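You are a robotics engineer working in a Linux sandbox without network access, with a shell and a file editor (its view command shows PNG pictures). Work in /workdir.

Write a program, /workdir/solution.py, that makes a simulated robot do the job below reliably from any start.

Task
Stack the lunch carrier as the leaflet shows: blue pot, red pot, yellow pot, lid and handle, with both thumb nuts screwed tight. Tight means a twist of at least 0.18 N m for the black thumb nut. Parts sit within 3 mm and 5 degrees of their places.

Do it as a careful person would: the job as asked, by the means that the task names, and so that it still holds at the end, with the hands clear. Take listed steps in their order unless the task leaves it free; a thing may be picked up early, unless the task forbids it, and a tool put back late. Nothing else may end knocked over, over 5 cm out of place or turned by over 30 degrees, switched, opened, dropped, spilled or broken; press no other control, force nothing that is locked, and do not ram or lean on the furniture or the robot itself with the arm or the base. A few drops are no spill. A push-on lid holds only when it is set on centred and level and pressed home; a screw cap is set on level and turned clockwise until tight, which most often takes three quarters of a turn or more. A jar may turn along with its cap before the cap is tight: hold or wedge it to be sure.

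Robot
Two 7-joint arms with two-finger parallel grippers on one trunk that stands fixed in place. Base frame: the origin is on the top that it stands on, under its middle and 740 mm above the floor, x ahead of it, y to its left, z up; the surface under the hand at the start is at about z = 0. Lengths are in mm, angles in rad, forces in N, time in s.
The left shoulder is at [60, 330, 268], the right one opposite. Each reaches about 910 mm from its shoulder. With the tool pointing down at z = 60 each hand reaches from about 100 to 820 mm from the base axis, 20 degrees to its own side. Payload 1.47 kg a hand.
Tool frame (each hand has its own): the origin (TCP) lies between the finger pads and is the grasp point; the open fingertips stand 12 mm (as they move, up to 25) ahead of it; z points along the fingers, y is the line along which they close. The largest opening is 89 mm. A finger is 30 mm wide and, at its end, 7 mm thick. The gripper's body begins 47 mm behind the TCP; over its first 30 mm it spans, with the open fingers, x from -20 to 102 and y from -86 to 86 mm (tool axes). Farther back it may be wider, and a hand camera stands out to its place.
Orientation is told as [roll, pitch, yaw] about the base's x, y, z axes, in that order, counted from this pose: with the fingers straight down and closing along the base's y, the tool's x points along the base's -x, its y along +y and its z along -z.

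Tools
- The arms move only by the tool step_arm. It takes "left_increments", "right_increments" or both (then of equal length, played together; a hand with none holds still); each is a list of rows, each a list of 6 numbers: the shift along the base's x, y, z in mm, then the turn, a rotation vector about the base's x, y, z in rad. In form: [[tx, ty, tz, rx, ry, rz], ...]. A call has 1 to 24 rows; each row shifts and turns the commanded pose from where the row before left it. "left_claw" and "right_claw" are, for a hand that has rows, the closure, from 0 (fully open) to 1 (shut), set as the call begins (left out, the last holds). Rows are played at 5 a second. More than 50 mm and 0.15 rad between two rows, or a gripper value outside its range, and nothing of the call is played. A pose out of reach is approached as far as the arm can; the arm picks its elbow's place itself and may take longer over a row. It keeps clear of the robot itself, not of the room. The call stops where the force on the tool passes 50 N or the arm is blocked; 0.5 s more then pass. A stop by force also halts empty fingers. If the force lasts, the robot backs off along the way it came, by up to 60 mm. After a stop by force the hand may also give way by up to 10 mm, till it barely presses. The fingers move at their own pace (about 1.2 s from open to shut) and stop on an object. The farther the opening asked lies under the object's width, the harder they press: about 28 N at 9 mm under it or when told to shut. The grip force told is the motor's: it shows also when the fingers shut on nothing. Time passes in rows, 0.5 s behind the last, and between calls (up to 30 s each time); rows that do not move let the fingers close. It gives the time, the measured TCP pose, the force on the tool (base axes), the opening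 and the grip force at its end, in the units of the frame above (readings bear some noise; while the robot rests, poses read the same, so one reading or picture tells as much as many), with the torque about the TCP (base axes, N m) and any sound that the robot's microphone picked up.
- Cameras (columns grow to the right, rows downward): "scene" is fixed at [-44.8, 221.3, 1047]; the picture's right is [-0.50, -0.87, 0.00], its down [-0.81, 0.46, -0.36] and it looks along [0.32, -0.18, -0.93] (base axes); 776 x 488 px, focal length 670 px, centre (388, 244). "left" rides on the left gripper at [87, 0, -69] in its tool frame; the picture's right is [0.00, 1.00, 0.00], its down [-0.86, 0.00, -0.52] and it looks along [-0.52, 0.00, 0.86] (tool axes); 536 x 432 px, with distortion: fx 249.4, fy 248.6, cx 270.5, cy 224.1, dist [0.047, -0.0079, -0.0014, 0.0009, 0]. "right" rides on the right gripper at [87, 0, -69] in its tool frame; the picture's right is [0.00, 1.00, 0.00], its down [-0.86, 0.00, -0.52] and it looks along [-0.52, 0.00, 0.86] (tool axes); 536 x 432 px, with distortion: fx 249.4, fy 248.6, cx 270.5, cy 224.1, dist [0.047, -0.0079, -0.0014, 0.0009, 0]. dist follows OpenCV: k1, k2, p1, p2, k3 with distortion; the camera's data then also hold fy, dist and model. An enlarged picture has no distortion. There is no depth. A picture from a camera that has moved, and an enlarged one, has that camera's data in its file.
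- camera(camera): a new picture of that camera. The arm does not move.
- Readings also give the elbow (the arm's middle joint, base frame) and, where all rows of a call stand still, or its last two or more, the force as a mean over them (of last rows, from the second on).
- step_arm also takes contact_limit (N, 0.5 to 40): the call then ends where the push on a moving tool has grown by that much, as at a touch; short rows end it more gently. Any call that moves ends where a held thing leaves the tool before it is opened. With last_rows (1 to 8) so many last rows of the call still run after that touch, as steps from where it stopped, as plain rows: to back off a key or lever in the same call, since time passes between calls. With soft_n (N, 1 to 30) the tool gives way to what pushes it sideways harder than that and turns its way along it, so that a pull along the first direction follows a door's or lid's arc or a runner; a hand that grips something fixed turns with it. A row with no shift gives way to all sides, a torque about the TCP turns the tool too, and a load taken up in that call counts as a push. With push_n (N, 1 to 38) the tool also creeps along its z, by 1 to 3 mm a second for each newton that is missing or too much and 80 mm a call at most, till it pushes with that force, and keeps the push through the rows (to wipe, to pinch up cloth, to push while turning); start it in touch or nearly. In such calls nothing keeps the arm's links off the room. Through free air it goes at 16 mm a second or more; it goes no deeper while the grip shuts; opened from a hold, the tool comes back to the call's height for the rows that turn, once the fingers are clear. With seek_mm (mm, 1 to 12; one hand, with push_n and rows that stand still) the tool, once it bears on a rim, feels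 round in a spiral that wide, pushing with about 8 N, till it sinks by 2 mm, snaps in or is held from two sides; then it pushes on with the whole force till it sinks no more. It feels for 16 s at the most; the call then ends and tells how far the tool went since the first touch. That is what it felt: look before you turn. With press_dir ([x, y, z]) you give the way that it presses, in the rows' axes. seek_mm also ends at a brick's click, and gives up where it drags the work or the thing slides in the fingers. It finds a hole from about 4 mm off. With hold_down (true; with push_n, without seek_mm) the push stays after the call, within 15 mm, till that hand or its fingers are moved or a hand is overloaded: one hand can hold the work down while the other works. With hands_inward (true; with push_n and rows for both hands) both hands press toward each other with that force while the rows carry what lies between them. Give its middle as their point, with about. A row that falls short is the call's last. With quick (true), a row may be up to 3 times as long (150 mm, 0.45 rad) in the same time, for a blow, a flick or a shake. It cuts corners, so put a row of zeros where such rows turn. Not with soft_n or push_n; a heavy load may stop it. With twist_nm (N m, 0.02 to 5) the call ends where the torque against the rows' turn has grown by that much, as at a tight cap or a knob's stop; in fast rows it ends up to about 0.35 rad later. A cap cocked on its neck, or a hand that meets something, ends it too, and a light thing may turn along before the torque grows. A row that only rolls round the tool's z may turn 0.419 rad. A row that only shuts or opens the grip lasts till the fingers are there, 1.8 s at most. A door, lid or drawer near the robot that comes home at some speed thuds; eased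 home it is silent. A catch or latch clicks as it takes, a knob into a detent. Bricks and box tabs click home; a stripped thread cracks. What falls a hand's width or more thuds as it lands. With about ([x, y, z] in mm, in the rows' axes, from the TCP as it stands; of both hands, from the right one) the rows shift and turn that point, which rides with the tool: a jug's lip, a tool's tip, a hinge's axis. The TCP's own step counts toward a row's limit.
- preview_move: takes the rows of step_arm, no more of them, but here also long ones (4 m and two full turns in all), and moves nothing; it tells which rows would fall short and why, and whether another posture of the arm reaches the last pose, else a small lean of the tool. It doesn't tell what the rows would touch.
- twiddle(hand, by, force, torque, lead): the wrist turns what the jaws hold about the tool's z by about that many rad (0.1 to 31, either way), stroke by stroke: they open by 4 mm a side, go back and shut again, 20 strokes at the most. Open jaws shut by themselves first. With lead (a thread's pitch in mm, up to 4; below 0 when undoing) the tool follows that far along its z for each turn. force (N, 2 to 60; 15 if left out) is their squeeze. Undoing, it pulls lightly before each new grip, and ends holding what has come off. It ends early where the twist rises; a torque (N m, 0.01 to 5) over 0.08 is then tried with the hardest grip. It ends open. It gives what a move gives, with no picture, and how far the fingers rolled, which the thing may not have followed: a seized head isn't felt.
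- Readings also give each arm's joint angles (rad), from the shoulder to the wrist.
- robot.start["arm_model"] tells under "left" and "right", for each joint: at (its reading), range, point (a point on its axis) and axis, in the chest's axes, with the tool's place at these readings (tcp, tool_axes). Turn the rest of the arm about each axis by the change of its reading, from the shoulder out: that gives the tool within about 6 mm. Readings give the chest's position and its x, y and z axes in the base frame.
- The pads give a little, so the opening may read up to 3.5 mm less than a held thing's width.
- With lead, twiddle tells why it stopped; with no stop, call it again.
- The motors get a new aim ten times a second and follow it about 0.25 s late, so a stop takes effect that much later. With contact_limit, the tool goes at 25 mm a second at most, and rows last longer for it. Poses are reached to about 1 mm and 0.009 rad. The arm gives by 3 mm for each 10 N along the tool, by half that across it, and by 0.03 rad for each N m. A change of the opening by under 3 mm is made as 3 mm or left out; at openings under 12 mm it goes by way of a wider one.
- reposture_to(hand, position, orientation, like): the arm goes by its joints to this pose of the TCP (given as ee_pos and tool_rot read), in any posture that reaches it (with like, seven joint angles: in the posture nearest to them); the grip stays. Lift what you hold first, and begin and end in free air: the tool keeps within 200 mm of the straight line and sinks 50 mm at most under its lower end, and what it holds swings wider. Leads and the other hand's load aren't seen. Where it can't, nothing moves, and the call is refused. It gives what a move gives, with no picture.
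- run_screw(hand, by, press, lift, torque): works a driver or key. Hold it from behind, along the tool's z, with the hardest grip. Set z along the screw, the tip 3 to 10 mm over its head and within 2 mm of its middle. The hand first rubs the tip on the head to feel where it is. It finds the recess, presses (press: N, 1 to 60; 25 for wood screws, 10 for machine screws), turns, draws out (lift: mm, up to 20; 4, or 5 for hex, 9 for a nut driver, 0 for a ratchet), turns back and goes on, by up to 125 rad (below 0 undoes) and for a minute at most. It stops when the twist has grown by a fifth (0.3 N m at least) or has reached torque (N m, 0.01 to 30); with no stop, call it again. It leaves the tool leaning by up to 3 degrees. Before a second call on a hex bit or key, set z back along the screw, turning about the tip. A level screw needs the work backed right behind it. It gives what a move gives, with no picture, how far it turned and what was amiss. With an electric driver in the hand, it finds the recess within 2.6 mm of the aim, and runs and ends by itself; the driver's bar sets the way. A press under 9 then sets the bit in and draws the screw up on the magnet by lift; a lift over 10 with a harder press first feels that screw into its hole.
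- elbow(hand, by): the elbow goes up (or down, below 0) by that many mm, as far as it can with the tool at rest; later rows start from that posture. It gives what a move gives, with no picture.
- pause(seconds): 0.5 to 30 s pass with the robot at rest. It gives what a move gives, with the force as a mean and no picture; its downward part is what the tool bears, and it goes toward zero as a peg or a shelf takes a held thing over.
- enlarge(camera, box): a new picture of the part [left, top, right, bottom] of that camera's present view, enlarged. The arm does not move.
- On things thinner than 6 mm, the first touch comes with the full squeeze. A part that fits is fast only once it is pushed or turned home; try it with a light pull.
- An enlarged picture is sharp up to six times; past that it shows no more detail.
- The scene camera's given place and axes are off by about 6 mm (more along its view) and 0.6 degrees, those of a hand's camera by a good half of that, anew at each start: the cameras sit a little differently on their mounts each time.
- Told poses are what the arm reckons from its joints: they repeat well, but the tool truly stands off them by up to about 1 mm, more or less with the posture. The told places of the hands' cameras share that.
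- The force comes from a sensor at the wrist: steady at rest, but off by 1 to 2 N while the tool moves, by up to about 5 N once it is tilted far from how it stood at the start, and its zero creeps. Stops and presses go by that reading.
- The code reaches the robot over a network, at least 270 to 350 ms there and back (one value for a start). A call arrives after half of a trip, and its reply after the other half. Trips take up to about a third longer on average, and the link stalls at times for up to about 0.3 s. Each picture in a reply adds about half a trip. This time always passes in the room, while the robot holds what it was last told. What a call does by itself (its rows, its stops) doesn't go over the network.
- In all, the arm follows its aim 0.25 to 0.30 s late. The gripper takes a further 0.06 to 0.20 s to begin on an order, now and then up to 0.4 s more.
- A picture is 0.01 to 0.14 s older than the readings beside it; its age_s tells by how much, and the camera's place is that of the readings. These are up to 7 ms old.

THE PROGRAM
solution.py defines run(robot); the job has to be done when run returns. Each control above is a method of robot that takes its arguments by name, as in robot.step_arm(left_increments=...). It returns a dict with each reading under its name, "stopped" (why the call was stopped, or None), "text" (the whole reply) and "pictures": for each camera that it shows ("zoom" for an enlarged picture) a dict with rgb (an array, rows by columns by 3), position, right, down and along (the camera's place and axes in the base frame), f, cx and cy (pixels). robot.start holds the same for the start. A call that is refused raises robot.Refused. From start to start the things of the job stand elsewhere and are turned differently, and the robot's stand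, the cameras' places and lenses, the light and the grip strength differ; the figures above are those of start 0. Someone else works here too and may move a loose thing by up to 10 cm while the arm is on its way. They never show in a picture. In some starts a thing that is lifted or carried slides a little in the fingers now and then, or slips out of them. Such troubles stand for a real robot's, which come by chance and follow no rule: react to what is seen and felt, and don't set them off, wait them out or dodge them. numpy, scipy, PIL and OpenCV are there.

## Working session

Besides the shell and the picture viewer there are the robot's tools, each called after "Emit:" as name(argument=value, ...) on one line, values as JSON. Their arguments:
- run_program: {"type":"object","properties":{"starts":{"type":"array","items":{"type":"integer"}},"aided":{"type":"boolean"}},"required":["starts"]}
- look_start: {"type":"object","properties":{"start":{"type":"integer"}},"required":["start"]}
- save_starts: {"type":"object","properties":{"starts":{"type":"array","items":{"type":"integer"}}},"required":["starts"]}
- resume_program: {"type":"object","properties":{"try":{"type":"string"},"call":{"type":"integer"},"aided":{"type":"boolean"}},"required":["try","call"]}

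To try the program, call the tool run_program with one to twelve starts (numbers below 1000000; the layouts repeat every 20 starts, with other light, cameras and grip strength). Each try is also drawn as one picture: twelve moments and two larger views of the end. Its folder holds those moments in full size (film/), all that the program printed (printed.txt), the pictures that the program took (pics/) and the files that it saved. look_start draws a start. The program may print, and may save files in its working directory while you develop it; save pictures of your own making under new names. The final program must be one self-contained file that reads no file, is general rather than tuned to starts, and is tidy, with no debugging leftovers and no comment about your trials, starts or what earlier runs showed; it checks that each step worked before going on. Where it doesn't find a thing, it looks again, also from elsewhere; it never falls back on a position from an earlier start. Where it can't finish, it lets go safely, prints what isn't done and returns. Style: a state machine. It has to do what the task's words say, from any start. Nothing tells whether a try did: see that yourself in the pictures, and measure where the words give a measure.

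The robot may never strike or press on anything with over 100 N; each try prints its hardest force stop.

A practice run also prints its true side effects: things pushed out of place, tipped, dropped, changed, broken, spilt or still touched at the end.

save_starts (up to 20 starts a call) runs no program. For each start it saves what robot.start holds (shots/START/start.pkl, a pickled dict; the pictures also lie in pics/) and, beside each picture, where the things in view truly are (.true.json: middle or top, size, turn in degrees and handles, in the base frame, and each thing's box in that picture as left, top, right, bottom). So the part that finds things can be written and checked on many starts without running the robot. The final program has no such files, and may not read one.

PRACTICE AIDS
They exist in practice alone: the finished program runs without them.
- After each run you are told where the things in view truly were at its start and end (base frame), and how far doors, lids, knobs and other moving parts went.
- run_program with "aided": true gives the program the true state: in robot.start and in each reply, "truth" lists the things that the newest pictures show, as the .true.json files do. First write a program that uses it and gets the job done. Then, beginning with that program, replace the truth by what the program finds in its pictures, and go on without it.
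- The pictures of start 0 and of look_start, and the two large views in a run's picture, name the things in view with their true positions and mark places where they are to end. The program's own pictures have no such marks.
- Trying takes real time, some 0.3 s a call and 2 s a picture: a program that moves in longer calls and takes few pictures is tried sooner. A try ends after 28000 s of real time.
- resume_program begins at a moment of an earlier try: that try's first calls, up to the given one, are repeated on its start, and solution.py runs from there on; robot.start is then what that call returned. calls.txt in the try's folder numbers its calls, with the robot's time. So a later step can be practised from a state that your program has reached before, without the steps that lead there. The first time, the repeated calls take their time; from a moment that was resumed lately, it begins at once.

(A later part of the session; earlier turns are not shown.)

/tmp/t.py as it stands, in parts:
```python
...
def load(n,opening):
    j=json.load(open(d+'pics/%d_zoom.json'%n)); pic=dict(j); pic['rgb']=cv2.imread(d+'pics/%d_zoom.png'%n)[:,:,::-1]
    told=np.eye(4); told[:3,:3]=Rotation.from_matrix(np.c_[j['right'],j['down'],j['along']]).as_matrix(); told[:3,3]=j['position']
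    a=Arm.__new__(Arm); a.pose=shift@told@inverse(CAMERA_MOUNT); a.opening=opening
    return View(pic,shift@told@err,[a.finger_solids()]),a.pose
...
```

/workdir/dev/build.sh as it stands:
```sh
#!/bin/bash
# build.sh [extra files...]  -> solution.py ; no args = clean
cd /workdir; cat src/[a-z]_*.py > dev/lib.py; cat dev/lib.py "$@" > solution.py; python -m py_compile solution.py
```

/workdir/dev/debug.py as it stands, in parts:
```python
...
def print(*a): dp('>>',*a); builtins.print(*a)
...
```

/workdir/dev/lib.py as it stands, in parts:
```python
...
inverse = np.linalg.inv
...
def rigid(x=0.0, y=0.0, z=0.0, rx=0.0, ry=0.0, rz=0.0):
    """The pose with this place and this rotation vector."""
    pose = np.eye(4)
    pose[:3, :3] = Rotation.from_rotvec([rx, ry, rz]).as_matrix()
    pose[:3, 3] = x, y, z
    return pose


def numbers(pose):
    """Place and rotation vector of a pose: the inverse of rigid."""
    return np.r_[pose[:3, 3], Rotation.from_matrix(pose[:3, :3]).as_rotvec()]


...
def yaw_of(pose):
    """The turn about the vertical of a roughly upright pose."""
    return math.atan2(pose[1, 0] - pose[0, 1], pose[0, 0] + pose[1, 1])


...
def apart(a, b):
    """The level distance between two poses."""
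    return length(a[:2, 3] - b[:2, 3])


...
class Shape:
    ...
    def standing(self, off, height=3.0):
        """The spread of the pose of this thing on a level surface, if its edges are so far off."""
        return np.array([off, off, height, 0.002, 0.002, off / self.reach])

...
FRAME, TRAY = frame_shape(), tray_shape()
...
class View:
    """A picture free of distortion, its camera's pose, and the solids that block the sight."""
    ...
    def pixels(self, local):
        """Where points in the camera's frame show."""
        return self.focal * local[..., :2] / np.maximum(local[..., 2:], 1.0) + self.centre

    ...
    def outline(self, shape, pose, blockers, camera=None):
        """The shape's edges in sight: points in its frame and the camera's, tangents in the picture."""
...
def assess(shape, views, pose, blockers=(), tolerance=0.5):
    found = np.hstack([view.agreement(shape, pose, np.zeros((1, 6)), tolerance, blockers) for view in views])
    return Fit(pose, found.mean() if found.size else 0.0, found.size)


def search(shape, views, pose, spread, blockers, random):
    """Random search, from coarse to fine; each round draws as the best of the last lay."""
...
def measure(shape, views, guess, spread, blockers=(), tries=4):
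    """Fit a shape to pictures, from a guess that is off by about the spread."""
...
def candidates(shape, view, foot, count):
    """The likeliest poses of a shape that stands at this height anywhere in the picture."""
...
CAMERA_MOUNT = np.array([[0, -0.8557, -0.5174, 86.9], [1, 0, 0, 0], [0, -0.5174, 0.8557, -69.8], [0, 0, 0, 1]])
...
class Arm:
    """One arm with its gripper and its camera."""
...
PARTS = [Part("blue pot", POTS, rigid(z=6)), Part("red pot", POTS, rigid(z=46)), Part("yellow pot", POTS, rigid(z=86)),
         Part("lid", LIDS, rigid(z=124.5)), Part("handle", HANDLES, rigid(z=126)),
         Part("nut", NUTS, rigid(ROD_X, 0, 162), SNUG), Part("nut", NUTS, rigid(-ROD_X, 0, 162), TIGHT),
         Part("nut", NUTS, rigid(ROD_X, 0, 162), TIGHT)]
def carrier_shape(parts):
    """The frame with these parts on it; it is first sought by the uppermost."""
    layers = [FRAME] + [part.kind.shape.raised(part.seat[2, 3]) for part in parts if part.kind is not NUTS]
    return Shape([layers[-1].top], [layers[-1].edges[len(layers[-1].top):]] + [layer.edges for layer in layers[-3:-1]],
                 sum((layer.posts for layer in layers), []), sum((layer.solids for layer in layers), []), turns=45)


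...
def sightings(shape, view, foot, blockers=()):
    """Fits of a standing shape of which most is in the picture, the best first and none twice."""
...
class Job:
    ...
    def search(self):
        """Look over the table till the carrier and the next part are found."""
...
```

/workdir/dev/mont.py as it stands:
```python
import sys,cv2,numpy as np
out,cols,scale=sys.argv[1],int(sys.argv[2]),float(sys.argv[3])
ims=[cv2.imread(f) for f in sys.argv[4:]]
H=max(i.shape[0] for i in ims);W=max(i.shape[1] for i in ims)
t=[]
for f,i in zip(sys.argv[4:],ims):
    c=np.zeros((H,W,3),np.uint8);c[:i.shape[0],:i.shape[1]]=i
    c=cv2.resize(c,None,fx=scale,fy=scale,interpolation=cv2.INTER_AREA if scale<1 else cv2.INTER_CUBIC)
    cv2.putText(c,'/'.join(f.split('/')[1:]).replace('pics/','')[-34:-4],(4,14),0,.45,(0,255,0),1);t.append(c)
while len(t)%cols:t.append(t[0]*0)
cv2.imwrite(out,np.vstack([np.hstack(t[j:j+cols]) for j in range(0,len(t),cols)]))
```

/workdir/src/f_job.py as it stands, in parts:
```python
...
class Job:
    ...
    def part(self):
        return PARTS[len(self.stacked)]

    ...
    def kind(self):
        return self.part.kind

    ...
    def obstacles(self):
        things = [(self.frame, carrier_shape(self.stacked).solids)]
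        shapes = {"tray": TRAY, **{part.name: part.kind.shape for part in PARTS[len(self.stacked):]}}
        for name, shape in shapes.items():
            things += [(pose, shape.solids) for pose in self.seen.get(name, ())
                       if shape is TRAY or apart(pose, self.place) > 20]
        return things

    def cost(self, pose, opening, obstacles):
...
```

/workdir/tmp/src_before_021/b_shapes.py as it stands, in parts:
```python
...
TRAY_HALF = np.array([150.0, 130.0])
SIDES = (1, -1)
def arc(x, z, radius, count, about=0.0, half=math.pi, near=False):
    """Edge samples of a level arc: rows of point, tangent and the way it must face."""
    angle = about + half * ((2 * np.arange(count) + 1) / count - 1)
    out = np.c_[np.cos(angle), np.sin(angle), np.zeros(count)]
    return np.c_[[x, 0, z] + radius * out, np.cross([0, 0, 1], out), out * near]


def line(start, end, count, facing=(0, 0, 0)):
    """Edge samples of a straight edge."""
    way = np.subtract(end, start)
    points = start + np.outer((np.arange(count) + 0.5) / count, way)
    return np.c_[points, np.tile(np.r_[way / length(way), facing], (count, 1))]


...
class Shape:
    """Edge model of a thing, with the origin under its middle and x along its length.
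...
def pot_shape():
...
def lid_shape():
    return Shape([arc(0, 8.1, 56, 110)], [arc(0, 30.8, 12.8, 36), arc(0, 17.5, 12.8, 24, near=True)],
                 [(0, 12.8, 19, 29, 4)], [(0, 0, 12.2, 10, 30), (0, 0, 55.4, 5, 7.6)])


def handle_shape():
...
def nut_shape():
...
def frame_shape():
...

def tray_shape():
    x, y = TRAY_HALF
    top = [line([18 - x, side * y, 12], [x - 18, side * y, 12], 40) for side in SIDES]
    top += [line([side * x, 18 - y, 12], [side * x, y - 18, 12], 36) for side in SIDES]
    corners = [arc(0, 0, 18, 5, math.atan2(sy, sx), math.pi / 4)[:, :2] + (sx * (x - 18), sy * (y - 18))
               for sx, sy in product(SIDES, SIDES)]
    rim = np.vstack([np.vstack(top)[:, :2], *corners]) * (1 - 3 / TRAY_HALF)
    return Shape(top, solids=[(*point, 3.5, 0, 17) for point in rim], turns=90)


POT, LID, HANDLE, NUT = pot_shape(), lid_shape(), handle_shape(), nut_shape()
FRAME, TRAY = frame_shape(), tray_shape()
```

View /workdir/runs/022_start49/film.png

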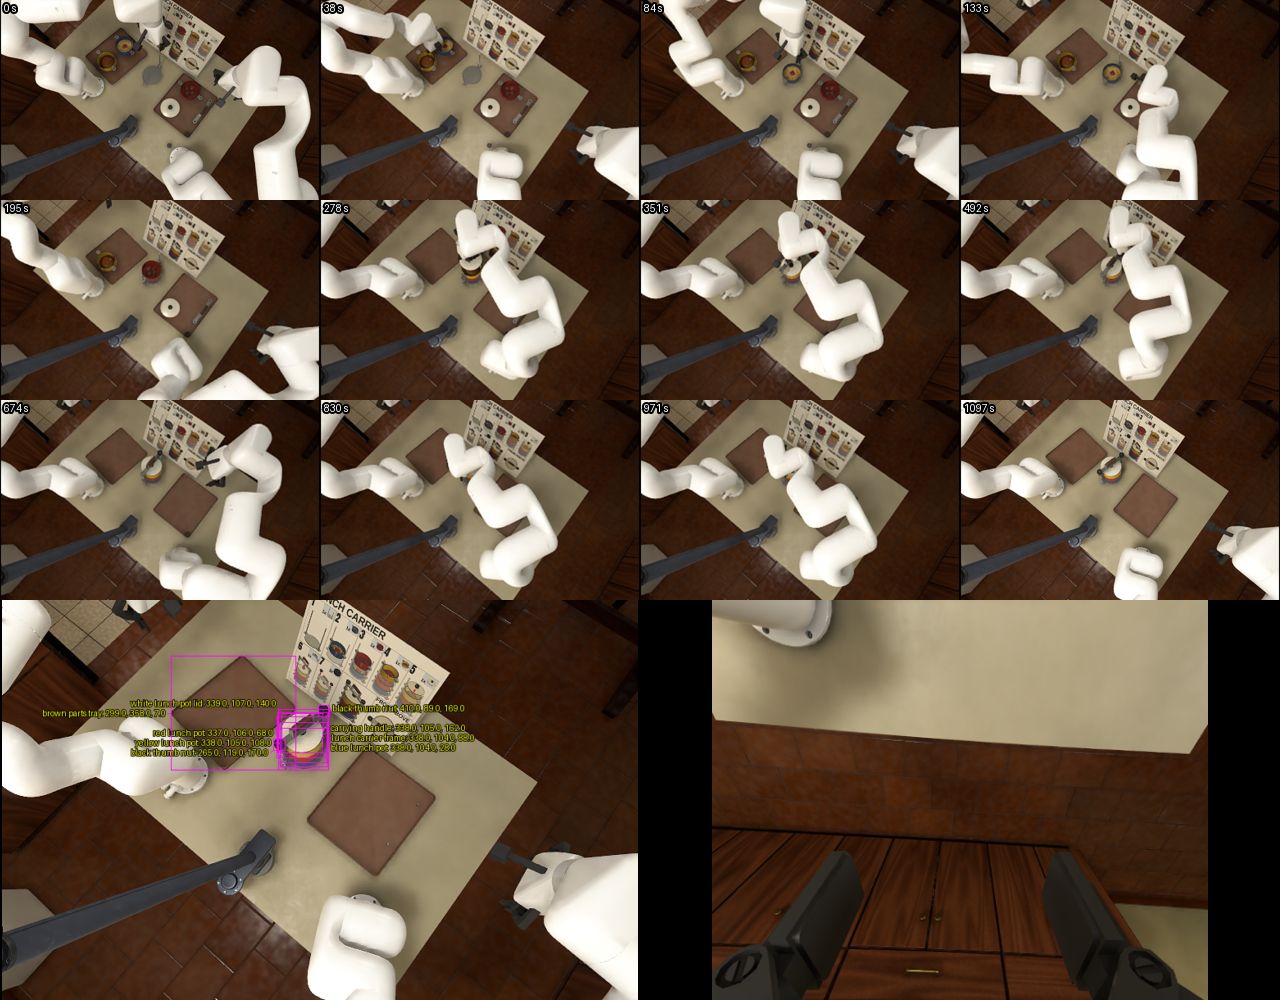

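```bash
cd /workdir && python - <<'E'
import pickle,glob,sys,json
exec(open('dev/lib.py').read())
np.set_printoptions(precision=2,suppress=True,linewidth=200)
fs=sorted(glob.glob('runs/02[02]_start*/start.pkl'))+sorted(glob.glob('shots/*/start.pkl'))
for f in fs:
    class R: start=pickle.load(open(f,'rb'))
    out=[]
    for n in('left','right'):
        a=Arm(R,n); p=R.start['pictures'][n]; told=np.eye(4); told[:3,:3]=Rotation.from_matrix(np.c_[p['right'],p['down'],p['along']]).as_matrix(); told[:3,3]=p['position']
        m=inverse(a.pose)@told; out.append('%s %s f%.0f'%(m[:3,3],(numbers(inverse(CAMERA_MOUNT)@m)[3:]*1e3).round(0),p['f']))
    print(f.split('/')[1][-7:].rjust(8),*out)
E
```

```text
 start21 [ 85.8    0.87 -69.9 ] [ 0. -1.  1.] f249 [ 86.2   0.8 -70.2] [ 0. -1.  0.] f249
 start23 [ 87.74  -0.6  -69.72] [-2.  1. -1.] f249 [ 86.96  -0.62 -70.18] [-1. -0. -1.] f249
 start25 [ 87.16  -0.33 -69.87] [ 2. -1. -1.] f249 [ 87.54  -0.29 -69.73] [-1. -1. -2.] f249
 start29 [ 85.5   0.3 -70. ] [0. 0. 2.] f249 [ 86.    0.4 -69.9] [-1. -0.  1.] f249
 start31 [ 85.5    0.24 -69.8 ] [-1.  1. -1.] f249 [ 86.    0.5 -70.4] [-0.  1. -1.] f249
 start32 [ 85.6  -0.3 -70.1] [2. 1. 1.] f249 [ 85.86   0.   -70.07] [ 3.  1. -0.] f249
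 start34 [ 85.17   0.1  -70.21] [-1. -1. -0.] f249 [ 85.7   0.4 -70.5] [-0. -0.  1.] f249
 start37 [ 87.4   1.1 -69.9] [-1.  1.  0.] f249 [ 87.2    0.56 -70.1 ] [-1.  1.  1.] f249
 start41 [ 88.3   -0.13 -70.3 ] [-1. -1. -1.] f249 [ 87.5  -0.3 -70.1] [-1. -1. -2.] f249
 start42 [ 87.   -1.1 -70.1] [ 1.  0. -1.] f249 [ 86.4   -0.87 -70.1 ] [ 2. -0. -2.] f249
 start44 [ 85.9   1.6 -70.2] [0. 0. 2.] f249 [ 86.6   0.9 -70.5] [ 0. -0.  2.] f249
 start45 [ 85.8  -0.1 -69.7] [ 0.  0. -1.] f249 [ 86.34   0.4  -69.73] [ 0.  0. -2.] f249
 start46 [ 87.9    0.43 -70.  ] [-0.  1.  1.] f249 [ 87.6   -0.22 -70.2 ] [-1.  1. -0.] f249
 start47 [ 86.4   -1.47 -70.2 ] [0. 2. 0.] f249 [ 86.    -0.87 -70.2 ] [-0.  1. -0.] f249
 start48 [ 87.7   0.7 -70.3] [0. 0. 2.] f249 [ 87.8    0.58 -70.1 ] [0. 1. 1.] f249
 start49 [ 86.4    1.01 -68.  ] [ 1. -0. -0.] f249 [ 87.16   0.34 -70.17] [-0.  1. -1.] f249
 start50 [ 86.    1.4 -70. ] [ 0.  1. -0.] f249 [ 86.42   1.25 -70.54] [ 0. -1. -1.] f249
 start52 [ 85.2  -0.7 -70.2] [ 0. -0.  1.] f249 [ 85.7  -0.5 -70.2] [ 1. -1.  0.] f249
 start53 [ 85.6   0.8 -70.1] [ 0.  1. -0.] f249 [ 82.6   0.8 -64.2] [-1.  1.  0.] f249
 start55 [ 85.6   0.5 -69.9] [ 3. -1.  1.] f249 [ 85.76   0.73 -70.17] [ 3. -1.  1.] f249
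       0 [ 85.7    0.36 -70.  ] [ 0. -1.  1.] f249 [ 86.3   0.2 -70. ] [ 0. -0.  1.] f249
       1 [ 86.   -1.2 -69.8] [ 0. -1.  0.] f249 [ 86.3  -0.7 -70.2] [0. 0. 0.] f249
      10 [ 86.     0.46 -70.  ] [-0.  1.  2.] f249 [ 86.3   0.4 -70. ] [-0.  1.  1.] f249
      11 [ 86.6    0.93 -70.  ] [ 0.  1. -0.] f249 [ 86.8   0.8 -70.4] [ 0.  1. -0.] f249
      12 [ 88.1   0.8 -70.4] [ 0. -1. -1.] f249 [ 87.6    0.22 -70.4 ] [ 0.  0. -2.] f249
      13 [ 86.    1.1 -70.1] [-0. -1. -2.] f249 [ 86.6    1.24 -70.5 ] [-1. -2. -1.] f249
      14 [ 87.66   1.1  -70.38] [ 2. -1.  1.] f249 [ 87.6    0.32 -70.1 ] [ 1. -1.  2.] f249
      15 [ 86.5  -1.  -68.3] [-1. -0.  0.] f249 [ 87.   -0.6 -70.3] [-1.  0.  0.] f249
      16 [ 86.6  -1.5 -70.4] [0. 0. 2.] f249 [ 85.8   -0.87 -70.2 ] [0. 2. 2.] f249
      17 [ 89.6   0.6 -69. ] [1. 1. 1.] f249 [ 87.56  -0.16 -70.38] [ 2.  1. -0.] f249
      18 [ 85.7   -0.77 -70.2 ] [1. 1. 0.] f249 [ 85.6  -0.3 -70.2] [ 1.  0. -1.] f249
      19 [ 88.1   0.1 -70.2] [-1. -1.  0.] f249 [ 87.5  -0.5 -70.1] [-1. -1. -1.] f249
       2 [ 88.   -0.6 -69.9] [ 0.  1. -1.] f249 [ 87.09  -0.77 -70.36] [ 1.  2. -2.] f249
       3 [ 86.3  -1.  -70. ] [-1.  0.  0.] f249 [ 86.16  -0.83 -70.17] [-2.  1.  0.] f249
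       4 [ 88.1  -0.4 -70.4] [3. 0. 0.] f249 [ 87.7  -0.4 -70.3] [ 3. -1.  0.] f249
       5 [ 85.7   -0.87 -70.2 ] [ 0.  1. -0.] f249 [ 86.   -0.2 -70.5] [1. 0. 1.] f249
       6 [ 85.6   1.  -70.1] [0. 0. 1.] f249 [ 86.44   1.   -70.23] [ 0. -0.  0.] f249
       7 [ 88.1   0.9 -70. ] [-2. -1. -0.] f249 [ 87.74   0.7  -70.12] [-3. -1. -0.] f249
       8 [ 87.26   1.1  -69.87] [ 1. -1.  1.] f249 [ 87.4    0.53 -69.9 ] [-0. -1.  0.] f249
       9 [ 85.4    0.23 -69.9 ] [-1.  0. -2.] f249 [ 86.06   0.5  -70.27] [ 1.  0. -1.] f249
```

```bash
cd /workdir && grep -n -A60 "s search nut" runs/022_start45/dbg.txt | head -48 | cut -c1-190; grep -n "^4[4-9][0-9]\.\|^5[0-1][0-9]\." runs/022_start45/log.txt | cut -c1-220 | tail -22
```

```text
133:368s search nut
134-376s approach nut
135-   m49 NUT [  85.1 -107.5   -1.8]/50.6/t0.0 sc 0.05 n 120  [98,-174,8]/161/t0 [249,-242,13]/-82/t0
136-   true frame [414,177,88]/0/t0 part [98,-174,8]/161/t0 [249,-242,13]/-82/t0
137->> nut: it is not where it was
138-391s recover nut
139-   extra {'left hand out of reach, approached as far as the arm can': 'row 1'}
140:398s search nut
141-410s approach nut
142-   extra {'left hand out of reach, approached as far as the arm can': 'row 1'}
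143-   m50 NUT [  98.1 -173.8    1. ]/53.0/t0.0 sc 0.70 n 124  [98,-174,8]/161/t0 [249,-242,13]/-82/t0
144-   true frame [414,177,88]/0/t0 part [98,-174,8]/161/t0 [249,-242,13]/-82/t0
145-429s pick nut
146-   m51 NUT [ 105.5 -173.9   35.8]/52.5/t1.6 sc 0.65 n 107  [104,-174,42]/161/t0 [249,-242,13]/-82/t0
147-   slid [ 0.7  0.5 -0.5  0.2  1.6  0.1] held [ 5.8  0.5 30. ] open 26.0
148-440s aim nut
149-   true frame [414,177,88]/0/t0 part [158,-169,218]/161/t0 [249,-242,13]/-82/t0
150-440s put_down nut
151-   ! step_arm stopped in row 16 (left hand): the force on the tool changed [276.4, -151.7, 36.9] [-0.1, 0.2, 0.8] 26.0
152-   extra {'left hand out of reach, approached as far as the arm can': 'row 4 (row 4: the arm would meet the other arm; short by 8.0 mm and 0.0 rad)'}
153-457s approach nut
154-   extra {'left hand out of reach, approached as far as the arm can': 'row 1'}
155-   extra {'left hand out of reach, approached as far as the arm can': 'row 1 (row 1: the arm would meet the other arm; short by 34.0 mm and 0.0 rad)'}
156-   m52 NUT [ 282.4 -150.1    6.1]/-119.0/t0.1 sc 0.69 n 125  [282,-150,13]/-11/t0 [249,-242,13]/-82/t0
157-   true frame [414,177,88]/0/t0 part [282,-150,13]/-11/t0 [249,-242,13]/-82/t0
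158-492s pick nut
159-   m53 NUT [ 292.7 -150.4   39.3]/-118.9/t1.5 sc 0.63 n 116  [291,-150,45]/-11/t1 [249,-242,13]/-82/t0
160-   slid [ 0.9 -0.  -0.9 -0.8  1.2 -0.9] held [10.6  0.  31.1] open 27.1
161-502s aim nut
162-   true frame [414,177,88]/0/t0 part [377,-150,202]/-11/t1 [249,-242,13]/-82/t0
163-502s put_down nut
164-   extra {'right hand out of reach, approached as far as the arm can': 'row 15 (row 15: the arm would meet the other arm; short by 9.0 mm and 0.14 rad)'}
165->> nut: the hand did not get where it was to go
166-508s recover nut
167-   m54 NUT [293.8 -83.8 237.1]/-15.9/t1.3 sc 0.65 n 113  [294,-84,244]/91/t1 [249,-242,13]/-82/t0
168-   slid [-1.7  0.6  1.3  0.3 -1.5 -0.2] held [ 8.9  0.6 32.3] open 27.1
169-509s aim nut
170-   true frame [414,177,88]/0/t0 part [294,-84,244]/91/t1 [249,-242,13]/-82/t0
171-509s put_down nut
172-   ! step_arm stopped in row 16 (right hand): the force on the tool change [336.2, -102.9, 38.8] [-0.1, 0.6, 0.5] 27.1
173-   extra {'right hand out of reach, approached as far as the arm can': 'row 4 (row 4: the arm would meet the other arm; short by 15.0 mm and 0.0 rad)'}
174-522s approach nut
175-   extra {'right hand out of reach, approached as far as the arm can': 'row 1 (row 1: the arm would meet the other arm; short by 40.0 mm and 0.0 rad)'}
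176-   extra {'left hand out of reach, approached as far as the arm can': 'row 1'}
177-   extra {'left hand out of reach, approached as far as the arm can': 'row 1 (row 1: the arm would meet the other arm; short by 34.0 mm and 0.0 rad)'}
178-   extra {'right hand out of reach, approached as far as the arm can': 'row 1'}
179-   extra {'right hand out of reach, approached as far as the arm can': 'row 1 (row 1: the arm would meet the other arm; short by 36.0 mm and 0.0 rad)'}
180-   true frame [414,177,88]/0/t0 part [340,-110,13]/107/t0 [249,-242,13]/-82/t0
138:440.5 step_arm l n5 {} | [162.2, -168.6, 242.6] [-0.002, -0.297, -3.06] F[0.3, -0.1, 0.4] T[0.0, 0.02, -0.01] op26.0 q3 0.75 q7 1.33 
139:446.2 step_arm l n24 {} | [275.8, -151.6, 210.9] [0.002, -0.324, 0.208] F[-0.1, 0.2, 0.2] T[-0.03, 0.03, -0.01] op26.0 q3 1.21 q7 -1.22 
140:447.9 step_arm l n4 {} | [275.8, -151.9, 55.1] [0.003, -0.323, 0.209] F[0.1, 0.4, 0.0] T[-0.07, 0.03, -0.02] op26.0 q3 0.96 q7 -0.97 
141:451.9 step_arm l n24 {'contact_limit': 2.5} | [276.4, -151.7, 36.9] [0.003, -0.323, 0.209] F[-0.1, 0.2, 0.8] T[-0.07, 0.04, -0.03] op26.0 q3 0.93 q7 -0.94 stopped in row 16 (left hand): the force on the tool changed 
142:453.4 step_arm l n1 {'left_claw': 0.54} | [276.5, -151.6, 36.8] [0.003, -0.323, 0.209] F[0.0, 0.3, 0.5] T[-0.05, 0.04, -0.02] op40.5 q3 0.93 q7 -0.94 
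143:455.1 step_arm l n4 {} | [268.4, -152.9, 60.1] [0.003, -0.323, 0.209] F[0.0, 0.5, 0.1] T[-0.07, 0.03, -0.04] op40.5 q3 0.97 q7 -0.96 
144:456.8 step_arm l n5 {} | [224.5, -162.5, 196.5] [-0.003, -0.323, 0.21] F[0.2, 0.5, 0.4] T[-0.08, 0.06, -0.03] op40.5 q3 1.20 q7 -1.10 
145:458.2 elbow l n0 {'hand': 'left', 'by': 400} | [224.3, -162.6, 196.8] [-0.002, -0.323, 0.21] F[0.1, 0.3, 0.3] T[-0.05, 0.04, -0.02] op40.5 q3 0.86 q7 -1.22 
146:475.9 step_arm l n19 {} | [224.3, -162.7, 196.8] [-0.002, -0.325, 0.21] F[-0.1, 0.0, 0.8] T[-0.02, 0.04, -0.01] op40.5 q3 0.86 q7 -1.22 
147:491.5 step_arm r n20 {'right_claw': 0.6} | [310.6, -148.7, 81.8] [0.0, -0.499, 3.142] F[-0.3, 0.2, 0.2] T[-0.04, -0.04, 0.02] op36.3 q3 0.97 q7 0.40 
148:493.5 step_arm r n1 {} | [302.5, -150.1, 63.7] [0.0, -0.499, 3.142] F[-0.4, 0.1, 0.1] T[-0.03, -0.03, 0.0] op36.3 q3 0.96 q7 0.42 
149:496.4 step_arm r n10 {'contact_limit': 3} | [289.4, -150.3, 38.9] [0.0, -0.499, 3.14] F[-0.2, 0.4, 0.1] T[-0.07, -0.01, 0.03] op36.3 q3 0.98 q7 0.48 
150:497.9 step_arm r n1 {'right_claw': 1.0} | [289.3, -150.3, 38.8] [-0.007, -0.504, -3.138] F[-0.4, 0.5, 0.2] T[-0.08, -0.04, 0.03] op27.1 q3 0.98 q7 0.47 
151:499.8 step_arm r n5 {} | [298.4, -150.3, 71.6] [0.005, -0.503, 3.138] F[-0.3, 0.5, -0.3] T[-0.09, -0.01, 0.03] op27.1 q3 1.02 q7 0.41 
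152:502.5 step_arm r n4 {} | [384.3, -150.0, 228.5] [0.007, -0.504, 3.138] F[0.1, 0.3, 0.0] T[-0.05, 0.02, 0.02] op27.1 q3 0.96 q7 0.41 
153:507.7 step_arm r n21 {} | [291.7, -75.7, 250.0] [-0.011, -0.52, -1.339] F[0.0, 0.3, -0.1] T[-0.02, 0.01, 0.0] op27.1 q3 2.01 q7 0.14 
154:509.2 step_arm r n3 {} | [291.6, -75.7, 269.6] [-0.011, -0.52, -1.34] F[0.0, 0.4, 0.0] T[-0.03, 0.0, 0.0] op27.1 q3 2.04 q7 0.12 
155:512.7 step_arm r n8 {} | [336.1, -103.1, 57.4] [-0.003, -0.497, -1.068] F[-0.4, 0.6, 0.1] T[-0.07, -0.04, 0.01] op27.1 q3 1.73 q7 -0.17 
156:516.7 step_arm r n24 {'contact_limit': 2.5} | [336.2, -102.9, 38.8] [-0.005, -0.497, -1.068] F[-0.1, 0.6, 0.5] T[-0.05, 0.0, -0.01] op27.1 q3 1.68 q7 -0.18 stopped in row 16 (right hand): the force on the tool change
157:518.2 step_arm r n1 {'right_claw': 0.54} | [336.2, -102.9, 38.8] [-0.005, -0.497, -1.068] F[0.2, 0.5, 0.1] T[-0.05, 0.02, -0.01] op40.5 q3 1.68 q7 -0.18 
158:519.9 step_arm r n4 {} | [330.4, -92.6, 60.5] [-0.003, -0.497, -1.068] F[-0.1, 0.3, 0.0] T[-0.04, -0.01, 0.0] op40.5 q3 1.73 q7 -0.15 
```

```bash
cd /workdir && grep -n -B7 -A1 "met something" runs/022_start41/dbg.txt runs/022_start46/dbg.txt runs/022_start50/dbg.txt runs/022_start49/dbg.txt -h | grep -v "extra\|s search\|s recover\|s approach" | cut -c1-190 | sed 's/step_arm stopped in//; s/the force on the tool change[d ]*//'
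```

```text
182-   true frame [393,206,88]/167/t0 part [344,-213,8]/-23/t0 [321,223,169]/57/t0
185-   m66 NUT [ 344.4 -213.3    1. ]/13.0/t0.0 sc 0.64 n 121  [344,-213,8]/-23/t0 [321,223,169]/57/t0
186-   true frame [393,206,88]/167/t0 part [344,-213,8]/-23/t0 [321,223,169]/57/t0
187-655s pick nut
188-   !  row 9 (left hand): [345.0, -213.6, 37.9] [0.1, 0.7, 1.4] 36.0
189:>> nut: the fingers met something
--
198-   !  row 12 (left hand): [345.2, -213.3, 39.8] [0.1, 0.0, -0.1] 0.0
201-   m68 NUT [ 331.2 -181.4    0.7]/155.4/t0.0 sc 0.63 n 121  [331,-181,8]/-25/t0 [321,223,169]/57/t0
202-   true frame [393,206,88]/167/t0 part [331,-181,8]/-25/t0 [321,223,169]/57/t0
203-727s pick nut
204-   !  row 9 (left hand): [331.6, -181.6, 38.1] [0.0, -0.1, -0.1] 36.0
205:>> nut: the fingers met something
--
214-   !  row 12 (left hand): [331.2, -182.0, 39.7] [0.2, 0.3, 0.3] 0.0
217-   m70 NUT [ 323.6 -163.1   -0.2]/153.1/t0.0 sc 0.60 n 121  [323,-163,8]/-27/t0 [321,223,169]/57/t0
218-   true frame [393,206,88]/167/t0 part [323,-163,8]/-27/t0 [321,223,169]/57/t0
219-802s pick nut
220-   !  row 9 (left hand): [323.7, -163.6, 36.7] [0.1, 0.2, 0.0] 36.0
221:>> nut: the fingers met something
--
229-   !  row 13 (left hand): [323.0, -163.1, 38.5] [0.1, 0.2, 0.4] 0.0
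232-   m72 NUT [ 315.5 -138.9    0.2]/6.4/t0.0 sc 0.61 n 121  [315,-139,8]/-30/t0 [321,223,169]/57/t0
233-   true frame [393,206,88]/167/t0 part [315,-139,8]/-30/t0 [321,223,169]/57/t0
234-879s pick nut
235-   !  row 9 (left hand): [315.2, -139.3, 37.0] [0.1, 0.3, 0.0] 36.0
236:>> nut: the fingers met something
--
190-   true frame [361,128,88]/175/t0 part [242,-203,13]/7/t0 [287,134,169]/-165/t0
193-   m68 NUT [ 241.8 -203.     5.9]/151.1/t0.0 sc 0.73 n 121  [242,-203,13]/7/t0 [287,134,169]/-165/t0
194-   true frame [361,128,88]/175/t0 part [242,-203,13]/7/t0 [287,134,169]/-165/t0
195-662s pick nut
196-   !  row 10 (right hand): [241.9, -202.4, 37.4] [0.0, -0.2, 1.1] 36.4
197:>> nut: the fingers met something
--
190-   true frame [319,159,88]/98/t0 part [246,-171,13]/-81/t0 [309,232,169]/-104/t0
193-   m68 NUT [ 246.3 -170.2    7.2]/135.3/t0.0 sc 0.72 n 121  [246,-171,13]/-81/t0 [309,232,169]/-104/t0
194-   true frame [319,159,88]/98/t0 part [246,-171,13]/-81/t0 [309,232,169]/-104/t0
195-676s pick nut
196-   !  row 10 (right hand): [246.4, -170.5, 38.0] [0.2, -0.4, 0.9] 35.6
197:>> nut: the fingers met something
--
190-   true frame [341,104,88]/-179/t0 part [189,-274,13]/-116/t0 [415,105,169]/133/t0
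193-   m68 NUT [ 189.6 -273.9    5.5]/28.2/t0.0 sc 0.70 n 123  [189,-274,13]/-116/t0 [415,105,169]/133/t0
194-   true frame [341,104,88]/-179/t0 part [189,-274,13]/-116/t0 [415,105,169]/133/t0
195-660s pick nut
196-   !  row 10 (right hand): [191.8, -269.3, 40.5] [0.6, -0.6, -0.5] 36.0
197:>> nut: the fingers met something
```

```bash
cd /workdir && python - <<'E'
import pickle,glob,sys,json
exec(open('dev/lib.py').read())
np.set_printoptions(precision=1,suppress=True,linewidth=200)
for f in sorted(glob.glob('runs/022_start*')):
    k=pickle.load(open(sorted(glob.glob(f+'/state_*'))[-1],'rb'))
    m=sorted(glob.glob(f+'/m*_HANDLE.pkl')); t=[(x['centre'][:2],x['yaw']) for x in pickle.load(open(m[0],'rb'))['truth'] if 'tray' in x['name'] and x['centre'][1]<0] if m else None
    print(f[-2:],[(p[:3,3],round(math.degrees(yaw_of(p)),1)) for p in k['seen'].get('tray',[])],t)
E
grep -n "s search nut" -A1 runs/022_start41/dbg.txt | head -3; grep -n "enlarge" runs/022_start41/calls.txt | awk '$2>360 && $2<400'; ls runs/022_start41/pics/*zoom.png | wc -l
```

```text
41 [] [([370.0, -65.0], -90.0)]
42 [] [([370.0, -65.0], -90.0)]
44 [] [([359.0, -135.0], -87.0)]
45 [] [([360.0, -124.0], -86.0)]
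46 [] [([370.0, -115.0], -90.0)]
47 [] [([370.0, -115.0], -90.0)]
48 [] [([373.0, -168.0], -90.0)]
49 [] [([320.0, -165.0], -90.0)]
50 [] [([370.0, -115.0], -90.0)]
52 [] [([320.0, -115.0], -90.0)]
53 [] None
55 [] [([370.0, -115.0], -90.0)]
135:384s search nut
136-393s approach nut
--
172:172 361.2 s enlarge
174:174 364.8 s enlarge
179:179 376.1 s enlarge
184:184 384.8 s enlarge
186:186 389.3 s enlarge
188:188 393.7 s enlarge
100
```

```bash
cd /workdir && cat > dev/t_tray.py <<'E'
import pickle,glob,sys,json
exec(open('dev/lib.py').read())
np.set_printoptions(precision=1,suppress=True,linewidth=200)
def load(path,cal):
    d=json.load(open(path[:-4]+'.json')); d['rgb']=cv2.imread(path)[:,:,::-1].copy()
    told=np.eye(4); told[:3,:3]=Rotation.from_matrix(np.c_[d['right'],d['down'],d['along']]).as_matrix(); told[:3,3]=d['position']
    return View(d,cal[1]@told@cal[0]),d
if __name__=='__main__':
  for f in sorted(glob.glob('runs/022_start*')):
    st=sorted(glob.glob(f+'/state_*search.pkl')); st=[s for s in st if pickle.load(open(s,'rb'))['stacked']==5]
    if not st: continue
    k=pickle.load(open(st[0],'rb')); t0=int(st[0].split('_')[-2])
    pics=sorted(glob.glob(f+'/pics/*zoom.png')); en=[float(l.split()[1]) for l in open(f+'/calls.txt') if 'enlarge' in l]
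    p=[p for p,t in zip(pics,en) if t>t0+2][0]
    v,d=load(p,k['arms']['right'])
    m=sorted(glob.glob(f+'/m*_HANDLE.pkl')); t=[(x['centre'][:2],x['yaw']) for x in pickle.load(open(m[0],'rb'))['truth'] if 'tray' in x['name'] and x['centre'][1]<0][0]
    T=rigid(*t[0],0,rz=math.radians(t[1]+90))
    fits=[measure(TRAY,[v],c,TRAY.standing(2.5),tries=1) for c in candidates(TRAY,v,0,3)]
    print(p[9:],np.round(d['position']),t,'true sc %.2f n%d'%assess(TRAY,[v],T,tolerance=1)[1:],*['| %s %.0f %.2f n%d'%(x.pose[:3,3],math.degrees(yaw_of(x.pose)),x.score,x.shown) for x in fits[:2]])
E
python dev/t_tray.py
```

```text
start41/pics/223_zoom.png [ 353. -140.  419.] ([370.0, -65.0], -90.0) true sc 0.00 n0 | [371.4 -67.3   0. ] 0 0.00 n0 | [389.4 -46.3   0. ] 90 0.00 n0
start42/pics/223_zoom.png [ 354. -141.  419.] ([370.0, -65.0], -90.0) true sc 0.00 n0 | [368.5 -67.1   0. ] 0 0.00 n0 | [392.5 -67.1   0. ] 0 0.00 n0
start44/pics/224_zoom.png [ 355. -139.  419.] ([359.0, -135.0], -87.0) true sc 0.00 n0 | [ 358.6 -135.7    0. ] 4 0.00 n0 | [ 391.6 -132.7    0. ] 4 0.00 n0
start45/pics/220_zoom.png [ 356. -139.  419.] ([360.0, -124.0], -86.0) true sc 0.00 n0 | [ 360.7 -124.6    0. ] 4 0.00 n0 | [ 390.7 -121.6    0. ] 4 0.00 n0
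start46/pics/218_zoom.png [ 354. -140.  420.] ([370.0, -115.0], -90.0) true sc 0.00 n0 | [ 369.9 -117.1    0. ] 0 0.00 n0 | [381.9 -96.1   0. ] 90 0.00 n0
start47/pics/223_zoom.png [ 354. -141.  420.] ([370.0, -115.0], -90.0) true sc 0.00 n0 | [ 371.4 -114.5    0. ] 0 0.00 n0 | [ 392.4 -114.5    0. ] 0 0.00 n0
start48/pics/235_zoom.png [ 354. -140.  420.] ([373.0, -168.0], -90.0) true sc 0.00 n0 | [ 373.9 -168.6    0. ] 0 0.00 n0 | [ 394.9 -168.6    0. ] 0 0.00 n0
start49/pics/217_zoom.png [ 354. -141.  420.] ([320.0, -165.0], -90.0) true sc 0.00 n0 | [ 323.8 -165.4    0. ] 0 0.00 n0 | [ 344.8 -165.4    0. ] 0 0.00 n0
start50/pics/226_zoom.png [ 355. -139.  421.] ([370.0, -115.0], -90.0) true sc 0.00 n0 | [ 371.5 -115.7    0. ] 0 0.00 n0 | [ 392.5 -115.7    0. ] 0 0.00 n0
start52/pics/217_zoom.png [ 355. -139.  421.] ([320.0, -115.0], -90.0) true sc 0.00 n0 | [ 320.7 -116.7    0. ] 0 0.00 n0 | [ 341.7 -116.7    0. ] 0 0.00 n0
start55/pics/231_zoom.png [ 355. -139.  419.] ([370.0, -115.0], -90.0) true sc 0.00 n0 | [ 370.3 -116.9    0. ] 0 0.00 n0 | [ 391.3 -116.9    0. ] 0 0.00 n0
```

```bash
cd /workdir && python - <<'E'
def sub(path, old, new):
    s=open(path).read(); assert s.count(old)==1, (path, old, s.count(old)); open(path,'w').write(s.replace(old,new))
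B='src/b_shapes.py'
sub(B,'''    return Shape(top, solids=[(*point, 3.5, 0, 17) for point in rim], turns=90)
''','''    return Shape(top, solids=[(*point, 2.8, 0, 17) for point in rim], turns=90)
''')
E
dev/build.sh; python dev/t_tray.py
```

```text
start41/pics/223_zoom.png [ 353. -140.  419.] ([370.0, -65.0], -90.0) true sc 0.00 n0 | [371.4 -67.3   0. ] 0 0.00 n0 | [389.4 -46.3   0. ] 90 0.00 n0
start42/pics/223_zoom.png [ 354. -141.  419.] ([370.0, -65.0], -90.0) true sc 0.00 n0 | [368.5 -67.1   0. ] 0 0.00 n0 | [392.5 -67.1   0. ] 0 0.00 n0
start44/pics/224_zoom.png [ 355. -139.  419.] ([359.0, -135.0], -87.0) true sc 0.00 n0 | [ 358.6 -135.7    0. ] 4 0.00 n0 | [ 391.6 -132.7    0. ] 4 0.00 n0
start45/pics/220_zoom.png [ 356. -139.  419.] ([360.0, -124.0], -86.0) true sc 0.00 n0 | [ 360.7 -124.6    0. ] 4 0.00 n0 | [ 390.7 -121.6    0. ] 4 0.00 n0
start46/pics/218_zoom.png [ 354. -140.  420.] ([370.0, -115.0], -90.0) true sc 0.00 n0 | [ 369.9 -117.1    0. ] 0 0.00 n0 | [381.9 -96.1   0. ] 90 0.00 n0
start47/pics/223_zoom.png [ 354. -141.  420.] ([370.0, -115.0], -90.0) true sc 0.00 n0 | [ 371.4 -114.5    0. ] 0 0.00 n0 | [ 392.4 -114.5    0. ] 0 0.00 n0
start48/pics/235_zoom.png [ 354. -140.  420.] ([373.0, -168.0], -90.0) true sc 0.00 n0 | [ 373.9 -168.6    0. ] 0 0.00 n0 | [ 394.9 -168.6    0. ] 0 0.00 n0
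start49/pics/217_zoom.png [ 354. -141.  420.] ([320.0, -165.0], -90.0) true sc 0.00 n0 | [ 323.8 -165.4    0. ] 0 0.00 n0 | [ 344.8 -165.4    0. ] 0 0.00 n0
start50/pics/226_zoom.png [ 355. -139.  421.] ([370.0, -115.0], -90.0) true sc 0.00 n0 | [ 371.5 -115.7    0. ] 0 0.00 n0 | [ 392.5 -115.7    0. ] 0 0.00 n0
start52/pics/217_zoom.png [ 355. -139.  421.] ([320.0, -115.0], -90.0) true sc 0.00 n0 | [ 320.7 -116.7    0. ] 0 0.00 n0 | [ 341.7 -116.7    0. ] 0 0.00 n0
start55/pics/231_zoom.png [ 355. -139.  419.] ([370.0, -115.0], -90.0) true sc 0.00 n0 | [ 370.3 -116.9    0. ] 0 0.00 n0 | [ 391.3 -116.9    0. ] 0 0.00 n0
```

```bash
cd /workdir && python - <<'E'
def sub(path, old, new):
    s=open(path).read(); assert s.count(old)==1, (path, old, s.count(old)); open(path,'w').write(s.replace(old,new))
B='src/b_shapes.py'
s=open(B).read(); a=s.index('def tray_shape'); 
s=s[:a]+'''def tray_shape():
    x, y = TRAY_HALF
    top = [line([18 - x, side * y, 12], [x - 18, side * y, 12], 40) for side in SIDES]
    top += [line([side * x, 18 - y, 12], [side * x, y - 18, 12], 36) for side in SIDES]
    return Shape(top, turns=90)


def tray_rim():
    """The rim of the tray, as a row of upright cylinders."""
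    corners = [arc(0, 0, 18, 5, math.atan2(y, x), math.pi / 4)[:, :2] + (x, y) * (TRAY_HALF - 18)
               for x, y in product(SIDES, SIDES)]
    return [(*point * (1 - 3 / TRAY_HALF), 3.5, 0, 17) for point in np.vstack([TRAY.top[:, :2], *corners])]


POT, LID, HANDLE, NUT = pot_shape(), lid_shape(), handle_shape(), nut_shape()
FRAME, TRAY = frame_shape(), tray_shape()
TRAY_RIM = tray_rim()


'''
open(B,'w').write(s)
sub('src/f_job.py','''        things = [(self.frame, carrier_shape(self.stacked).solids)]
        shapes = {"tray": TRAY, **{part.name: part.kind.shape for part in PARTS[len(self.stacked):]}}
        for name, shape in shapes.items():
            things += [(pose, shape.solids) for pose in self.seen.get(name, ())
                       if shape is TRAY or apart(pose, self.place) > 20]
        return things
''','''        things = [(self.frame, carrier_shape(self.stacked).solids)]
        things += [(pose, TRAY_RIM) for pose in self.seen.get("tray", ())]
        for name, shape in {part.name: part.kind.shape for part in PARTS[len(self.stacked):]}.items():
            things += [(pose, shape.solids) for pose in self.seen.get(name, ()) if apart(pose, self.place) > 20]
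        return things
''')
E
dev/build.sh; python dev/t_tray.py | cut -c1-170
```

```text
start41/pics/223_zoom.png [ 353. -140.  419.] ([370.0, -65.0], -90.0) true sc 0.67 n152 | [370.3 -65.9  -0.7] -0 0.72 n152 | [389.9 -45.5   1. ] 90 0.34 n152
start42/pics/223_zoom.png [ 354. -141.  419.] ([370.0, -65.0], -90.0) true sc 0.52 n152 | [368.7 -66.   -1.8] -0 0.68 n152 | [385.2 -66.   -1.6] 0 0.44 n152
start44/pics/224_zoom.png [ 355. -139.  419.] ([359.0, -135.0], -87.0) true sc 0.63 n152 | [ 359.  -135.6   -1.2] 3 0.71 n152 | [ 387.4 -134.    -1.1] 3 0.42 n152
start45/pics/220_zoom.png [ 356. -139.  419.] ([360.0, -124.0], -86.0) true sc 0.69 n152 | [ 360.7 -124.9   -3.1] 4 0.70 n152 | [ 387.6 -121.9   -0.4] 4 0.40 n152
start46/pics/218_zoom.png [ 354. -140.  420.] ([370.0, -115.0], -90.0) true sc 0.72 n152 | [ 369.8 -115.4    0.1] -0 0.75 n152 | [383.5 -92.9  10. ] 90 0.37 n152
start47/pics/223_zoom.png [ 354. -141.  420.] ([370.0, -115.0], -90.0) true sc 0.77 n152 | [ 370.4 -115.3    0. ] -0 0.75 n152 | [ 377.  -115.3    0.1] -0 0.65 n152
start48/pics/235_zoom.png [ 354. -140.  420.] ([373.0, -168.0], -90.0) true sc 0.63 n152 | [ 373.1 -168.6   -2.4] 0 0.67 n152 | [ 392.7 -168.4   -1.1] -0 0.41 n152
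start49/pics/217_zoom.png [ 354. -141.  420.] ([320.0, -165.0], -90.0) true sc 0.59 n152 | [ 323.  -165.2    0.5] -0 0.75 n152 | [ 323.5 -165.2    0.5] -0 0.73 n152
start50/pics/226_zoom.png [ 355. -139.  421.] ([370.0, -115.0], -90.0) true sc 0.69 n152 | [ 370.4 -115.2   -0.2] 0 0.72 n152 | [ 376.2 -114.7    1.2] -0 0.59 n152
start52/pics/217_zoom.png [ 355. -139.  421.] ([320.0, -115.0], -90.0) true sc 0.60 n152 | [ 324.9 -115.7   -1.1] -0 0.73 n152 | [ 326.8 -113.8   -6.3] -0 0.71 n152
start55/pics/231_zoom.png [ 355. -139.  419.] ([370.0, -115.0], -90.0) true sc 0.60 n152 | [ 370.2 -115.6   -1.8] 0 0.72 n152 | [ 370.6 -115.6   -1.7] 0 0.72 n152
```

```bash
cd /workdir && python - <<'E'
import sys; sys.argv=['x']; __name__='m'
exec(open('dev/t_tray.py').read())
ims=[]
for f,p,t in (('runs/022_start52','217',(320,-115)),('runs/022_start46','218',(370,-115))):
    k=pickle.load(open(sorted(glob.glob(f+'/state_*'))[-1],'rb')); v,d=load(f+'/pics/%s_zoom.png'%p,k['arms']['right'])
    im=cv2.resize(d['rgb'][:,:,::-1],None,fx=1.5,fy=1.5,interpolation=cv2.INTER_CUBIC)
    for u,w in v.pixels(v.outline(TRAY,rigid(*t),())[1])[::3]: cv2.circle(im,(int((u+.5)*24-8),int((w+.5)*24-8)),14,(0,255,0),-1,cv2.LINE_AA,4)
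    ims.append(im)
cv2.imwrite('tmp/m.png',np.hstack(ims))
E
```

```text
(no output)
```

View /workdir/tmp/m.png

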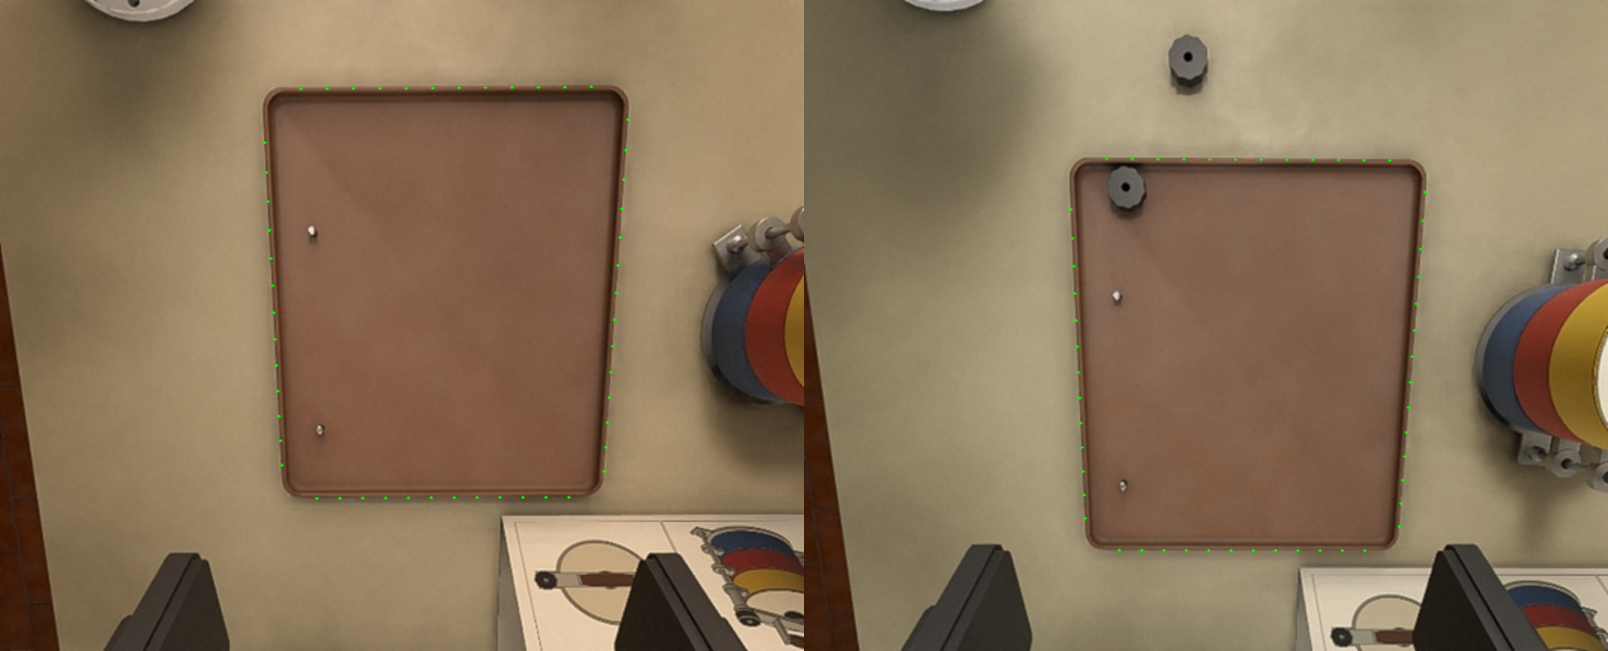

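```bash
cd /workdir && cat > tmp/t.py <<'E'
import sys; sys.argv=['x']; __name__='m'
exec(open('dev/t_tray.py').read())
D=[]
for f in sorted(glob.glob('runs/022_start*')):
    st=sorted(glob.glob(f+'/state_*search.pkl')); st=[s for s in st if pickle.load(open(s,'rb'))['stacked']==5]
    if not st: continue
    k=pickle.load(open(st[0],'rb')); t0=int(st[0].split('_')[-2])
    pics=sorted(glob.glob(f+'/pics/*zoom.png')); en=[float(l.split()[1]) for l in open(f+'/calls.txt') if 'enlarge' in l]
    p=[p for p,t in zip(pics,en) if t>t0+2][0]; v,d=load(p,k['arms']['right'])
    m=sorted(glob.glob(f+'/m*_HANDLE.pkl')); t=[(x['centre'][:2],x['yaw']) for x in pickle.load(open(m[0],'rb'))['truth'] if 'tray' in x['name'] and x['centre'][1]<0][0]
    D.append((v,rigid(*t[0],0,rz=math.radians(t[1]+90))))
def shape(z,ins,extra=()):
    top=[]
    for z,ins in [(z,ins),*extra]:
        x,y=TRAY_HALF-ins
        top+=[line([18 - x, side * y, z], [x - 18, side * y, z], 40) for side in SIDES]+[line([side * x, 18 - y, z], [side * x, y - 18, z], 36) for side in SIDES]
    return Shape(top[:4],top[4:],turns=90)
for z in (17,15,12,5):
    print(z,' '.join('%.0f:%.2f'%(ins,np.mean([assess(shape(z,ins),[v],T,tolerance=.7).score for v,T in D])) for ins in np.arange(-1,10,1)))
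for sh in (shape(16,1),shape(15,0.5),shape(16,1,[(16,4.5)]),shape(16,1,[(5,6)]),shape(16,1,[(16,4.5),(5,6)])):
    o=[]
    for v,T in D:
        f=sightings(sh,v,0)[0]; o.append(np.r_[(f.pose-T)[:2,3],f.score])
    o=np.array(o); print(o[:,0],o[:,1],o[:,2].min().round(2))
E
python tmp/t.py; python dev/mont.py tmp/m.png 2 1.0 $(ls runs/022_start46/m*_NUT.jpg | head -1) $(ls runs/022_start46/m*_HANDLE.jpg | sed -n 2p)
```

```text
17 -1:0.16 0:0.32 1:0.53 2:0.61 3:0.59 4:0.55 5:0.48 6:0.39 7:0.41 8:0.50 9:0.55
15 -1:0.26 0:0.48 1:0.62 2:0.61 3:0.57 4:0.51 5:0.41 6:0.38 7:0.47 8:0.55 9:0.55
12 -1:0.49 0:0.65 1:0.61 2:0.56 3:0.51 4:0.40 5:0.37 6:0.46 7:0.57 8:0.58 9:0.45
5 -1:0.60 0:0.53 1:0.46 2:0.39 3:0.39 4:0.49 5:0.60 6:0.60 7:0.42 8:0.21 9:0.10
[ 0.2 -1.3  0.3  0.7 -0.3 -0.1  0.2  3.3  0.3  5.6  0.5] [-1.4 -1.6 -1.1 -0.9 -0.6 -0.4 -0.2  0.  -0.4 -0.9 -0.8] 0.64
[ 0.2 -1.3  0.3 -0.4 -0.3  0.3  0.1  3.2  0.4  5.1  0.6] [-1.1 -1.3 -1.1  0.  -0.5 -0.4 -0.5 -0.1 -0.3 -0.7 -0.7] 0.66
[-0.4 -2.7 -0.4 -1.3 -0.5 -0.6 -1.7  3.4 -0.5 -1.4  1.6] [-1.5 -2.7 -0.6  0.1 -0.5 -0.4  0.1  0.1  2.4  1.6 -0.8] 0.45
[ 0.8  0.   0.3  0.3  0.8  0.9 -0.   2.   1.7  0.3  1.3] [-0.6 -0.8 -0.5  0.1 -0.4 -0.4 -0.2 -0.2  0.2 -0.6 -0.5] 0.57
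[ 0.6 -0.   0.1  0.  -0.1  0.2 -0.5  0.9  2.   0.2  1.4] [-0.4 -0.8 -0.5  0.2 -0.2 -0.3 -0.2  0.   0.3 -0.6 -0.1] 0.5
```

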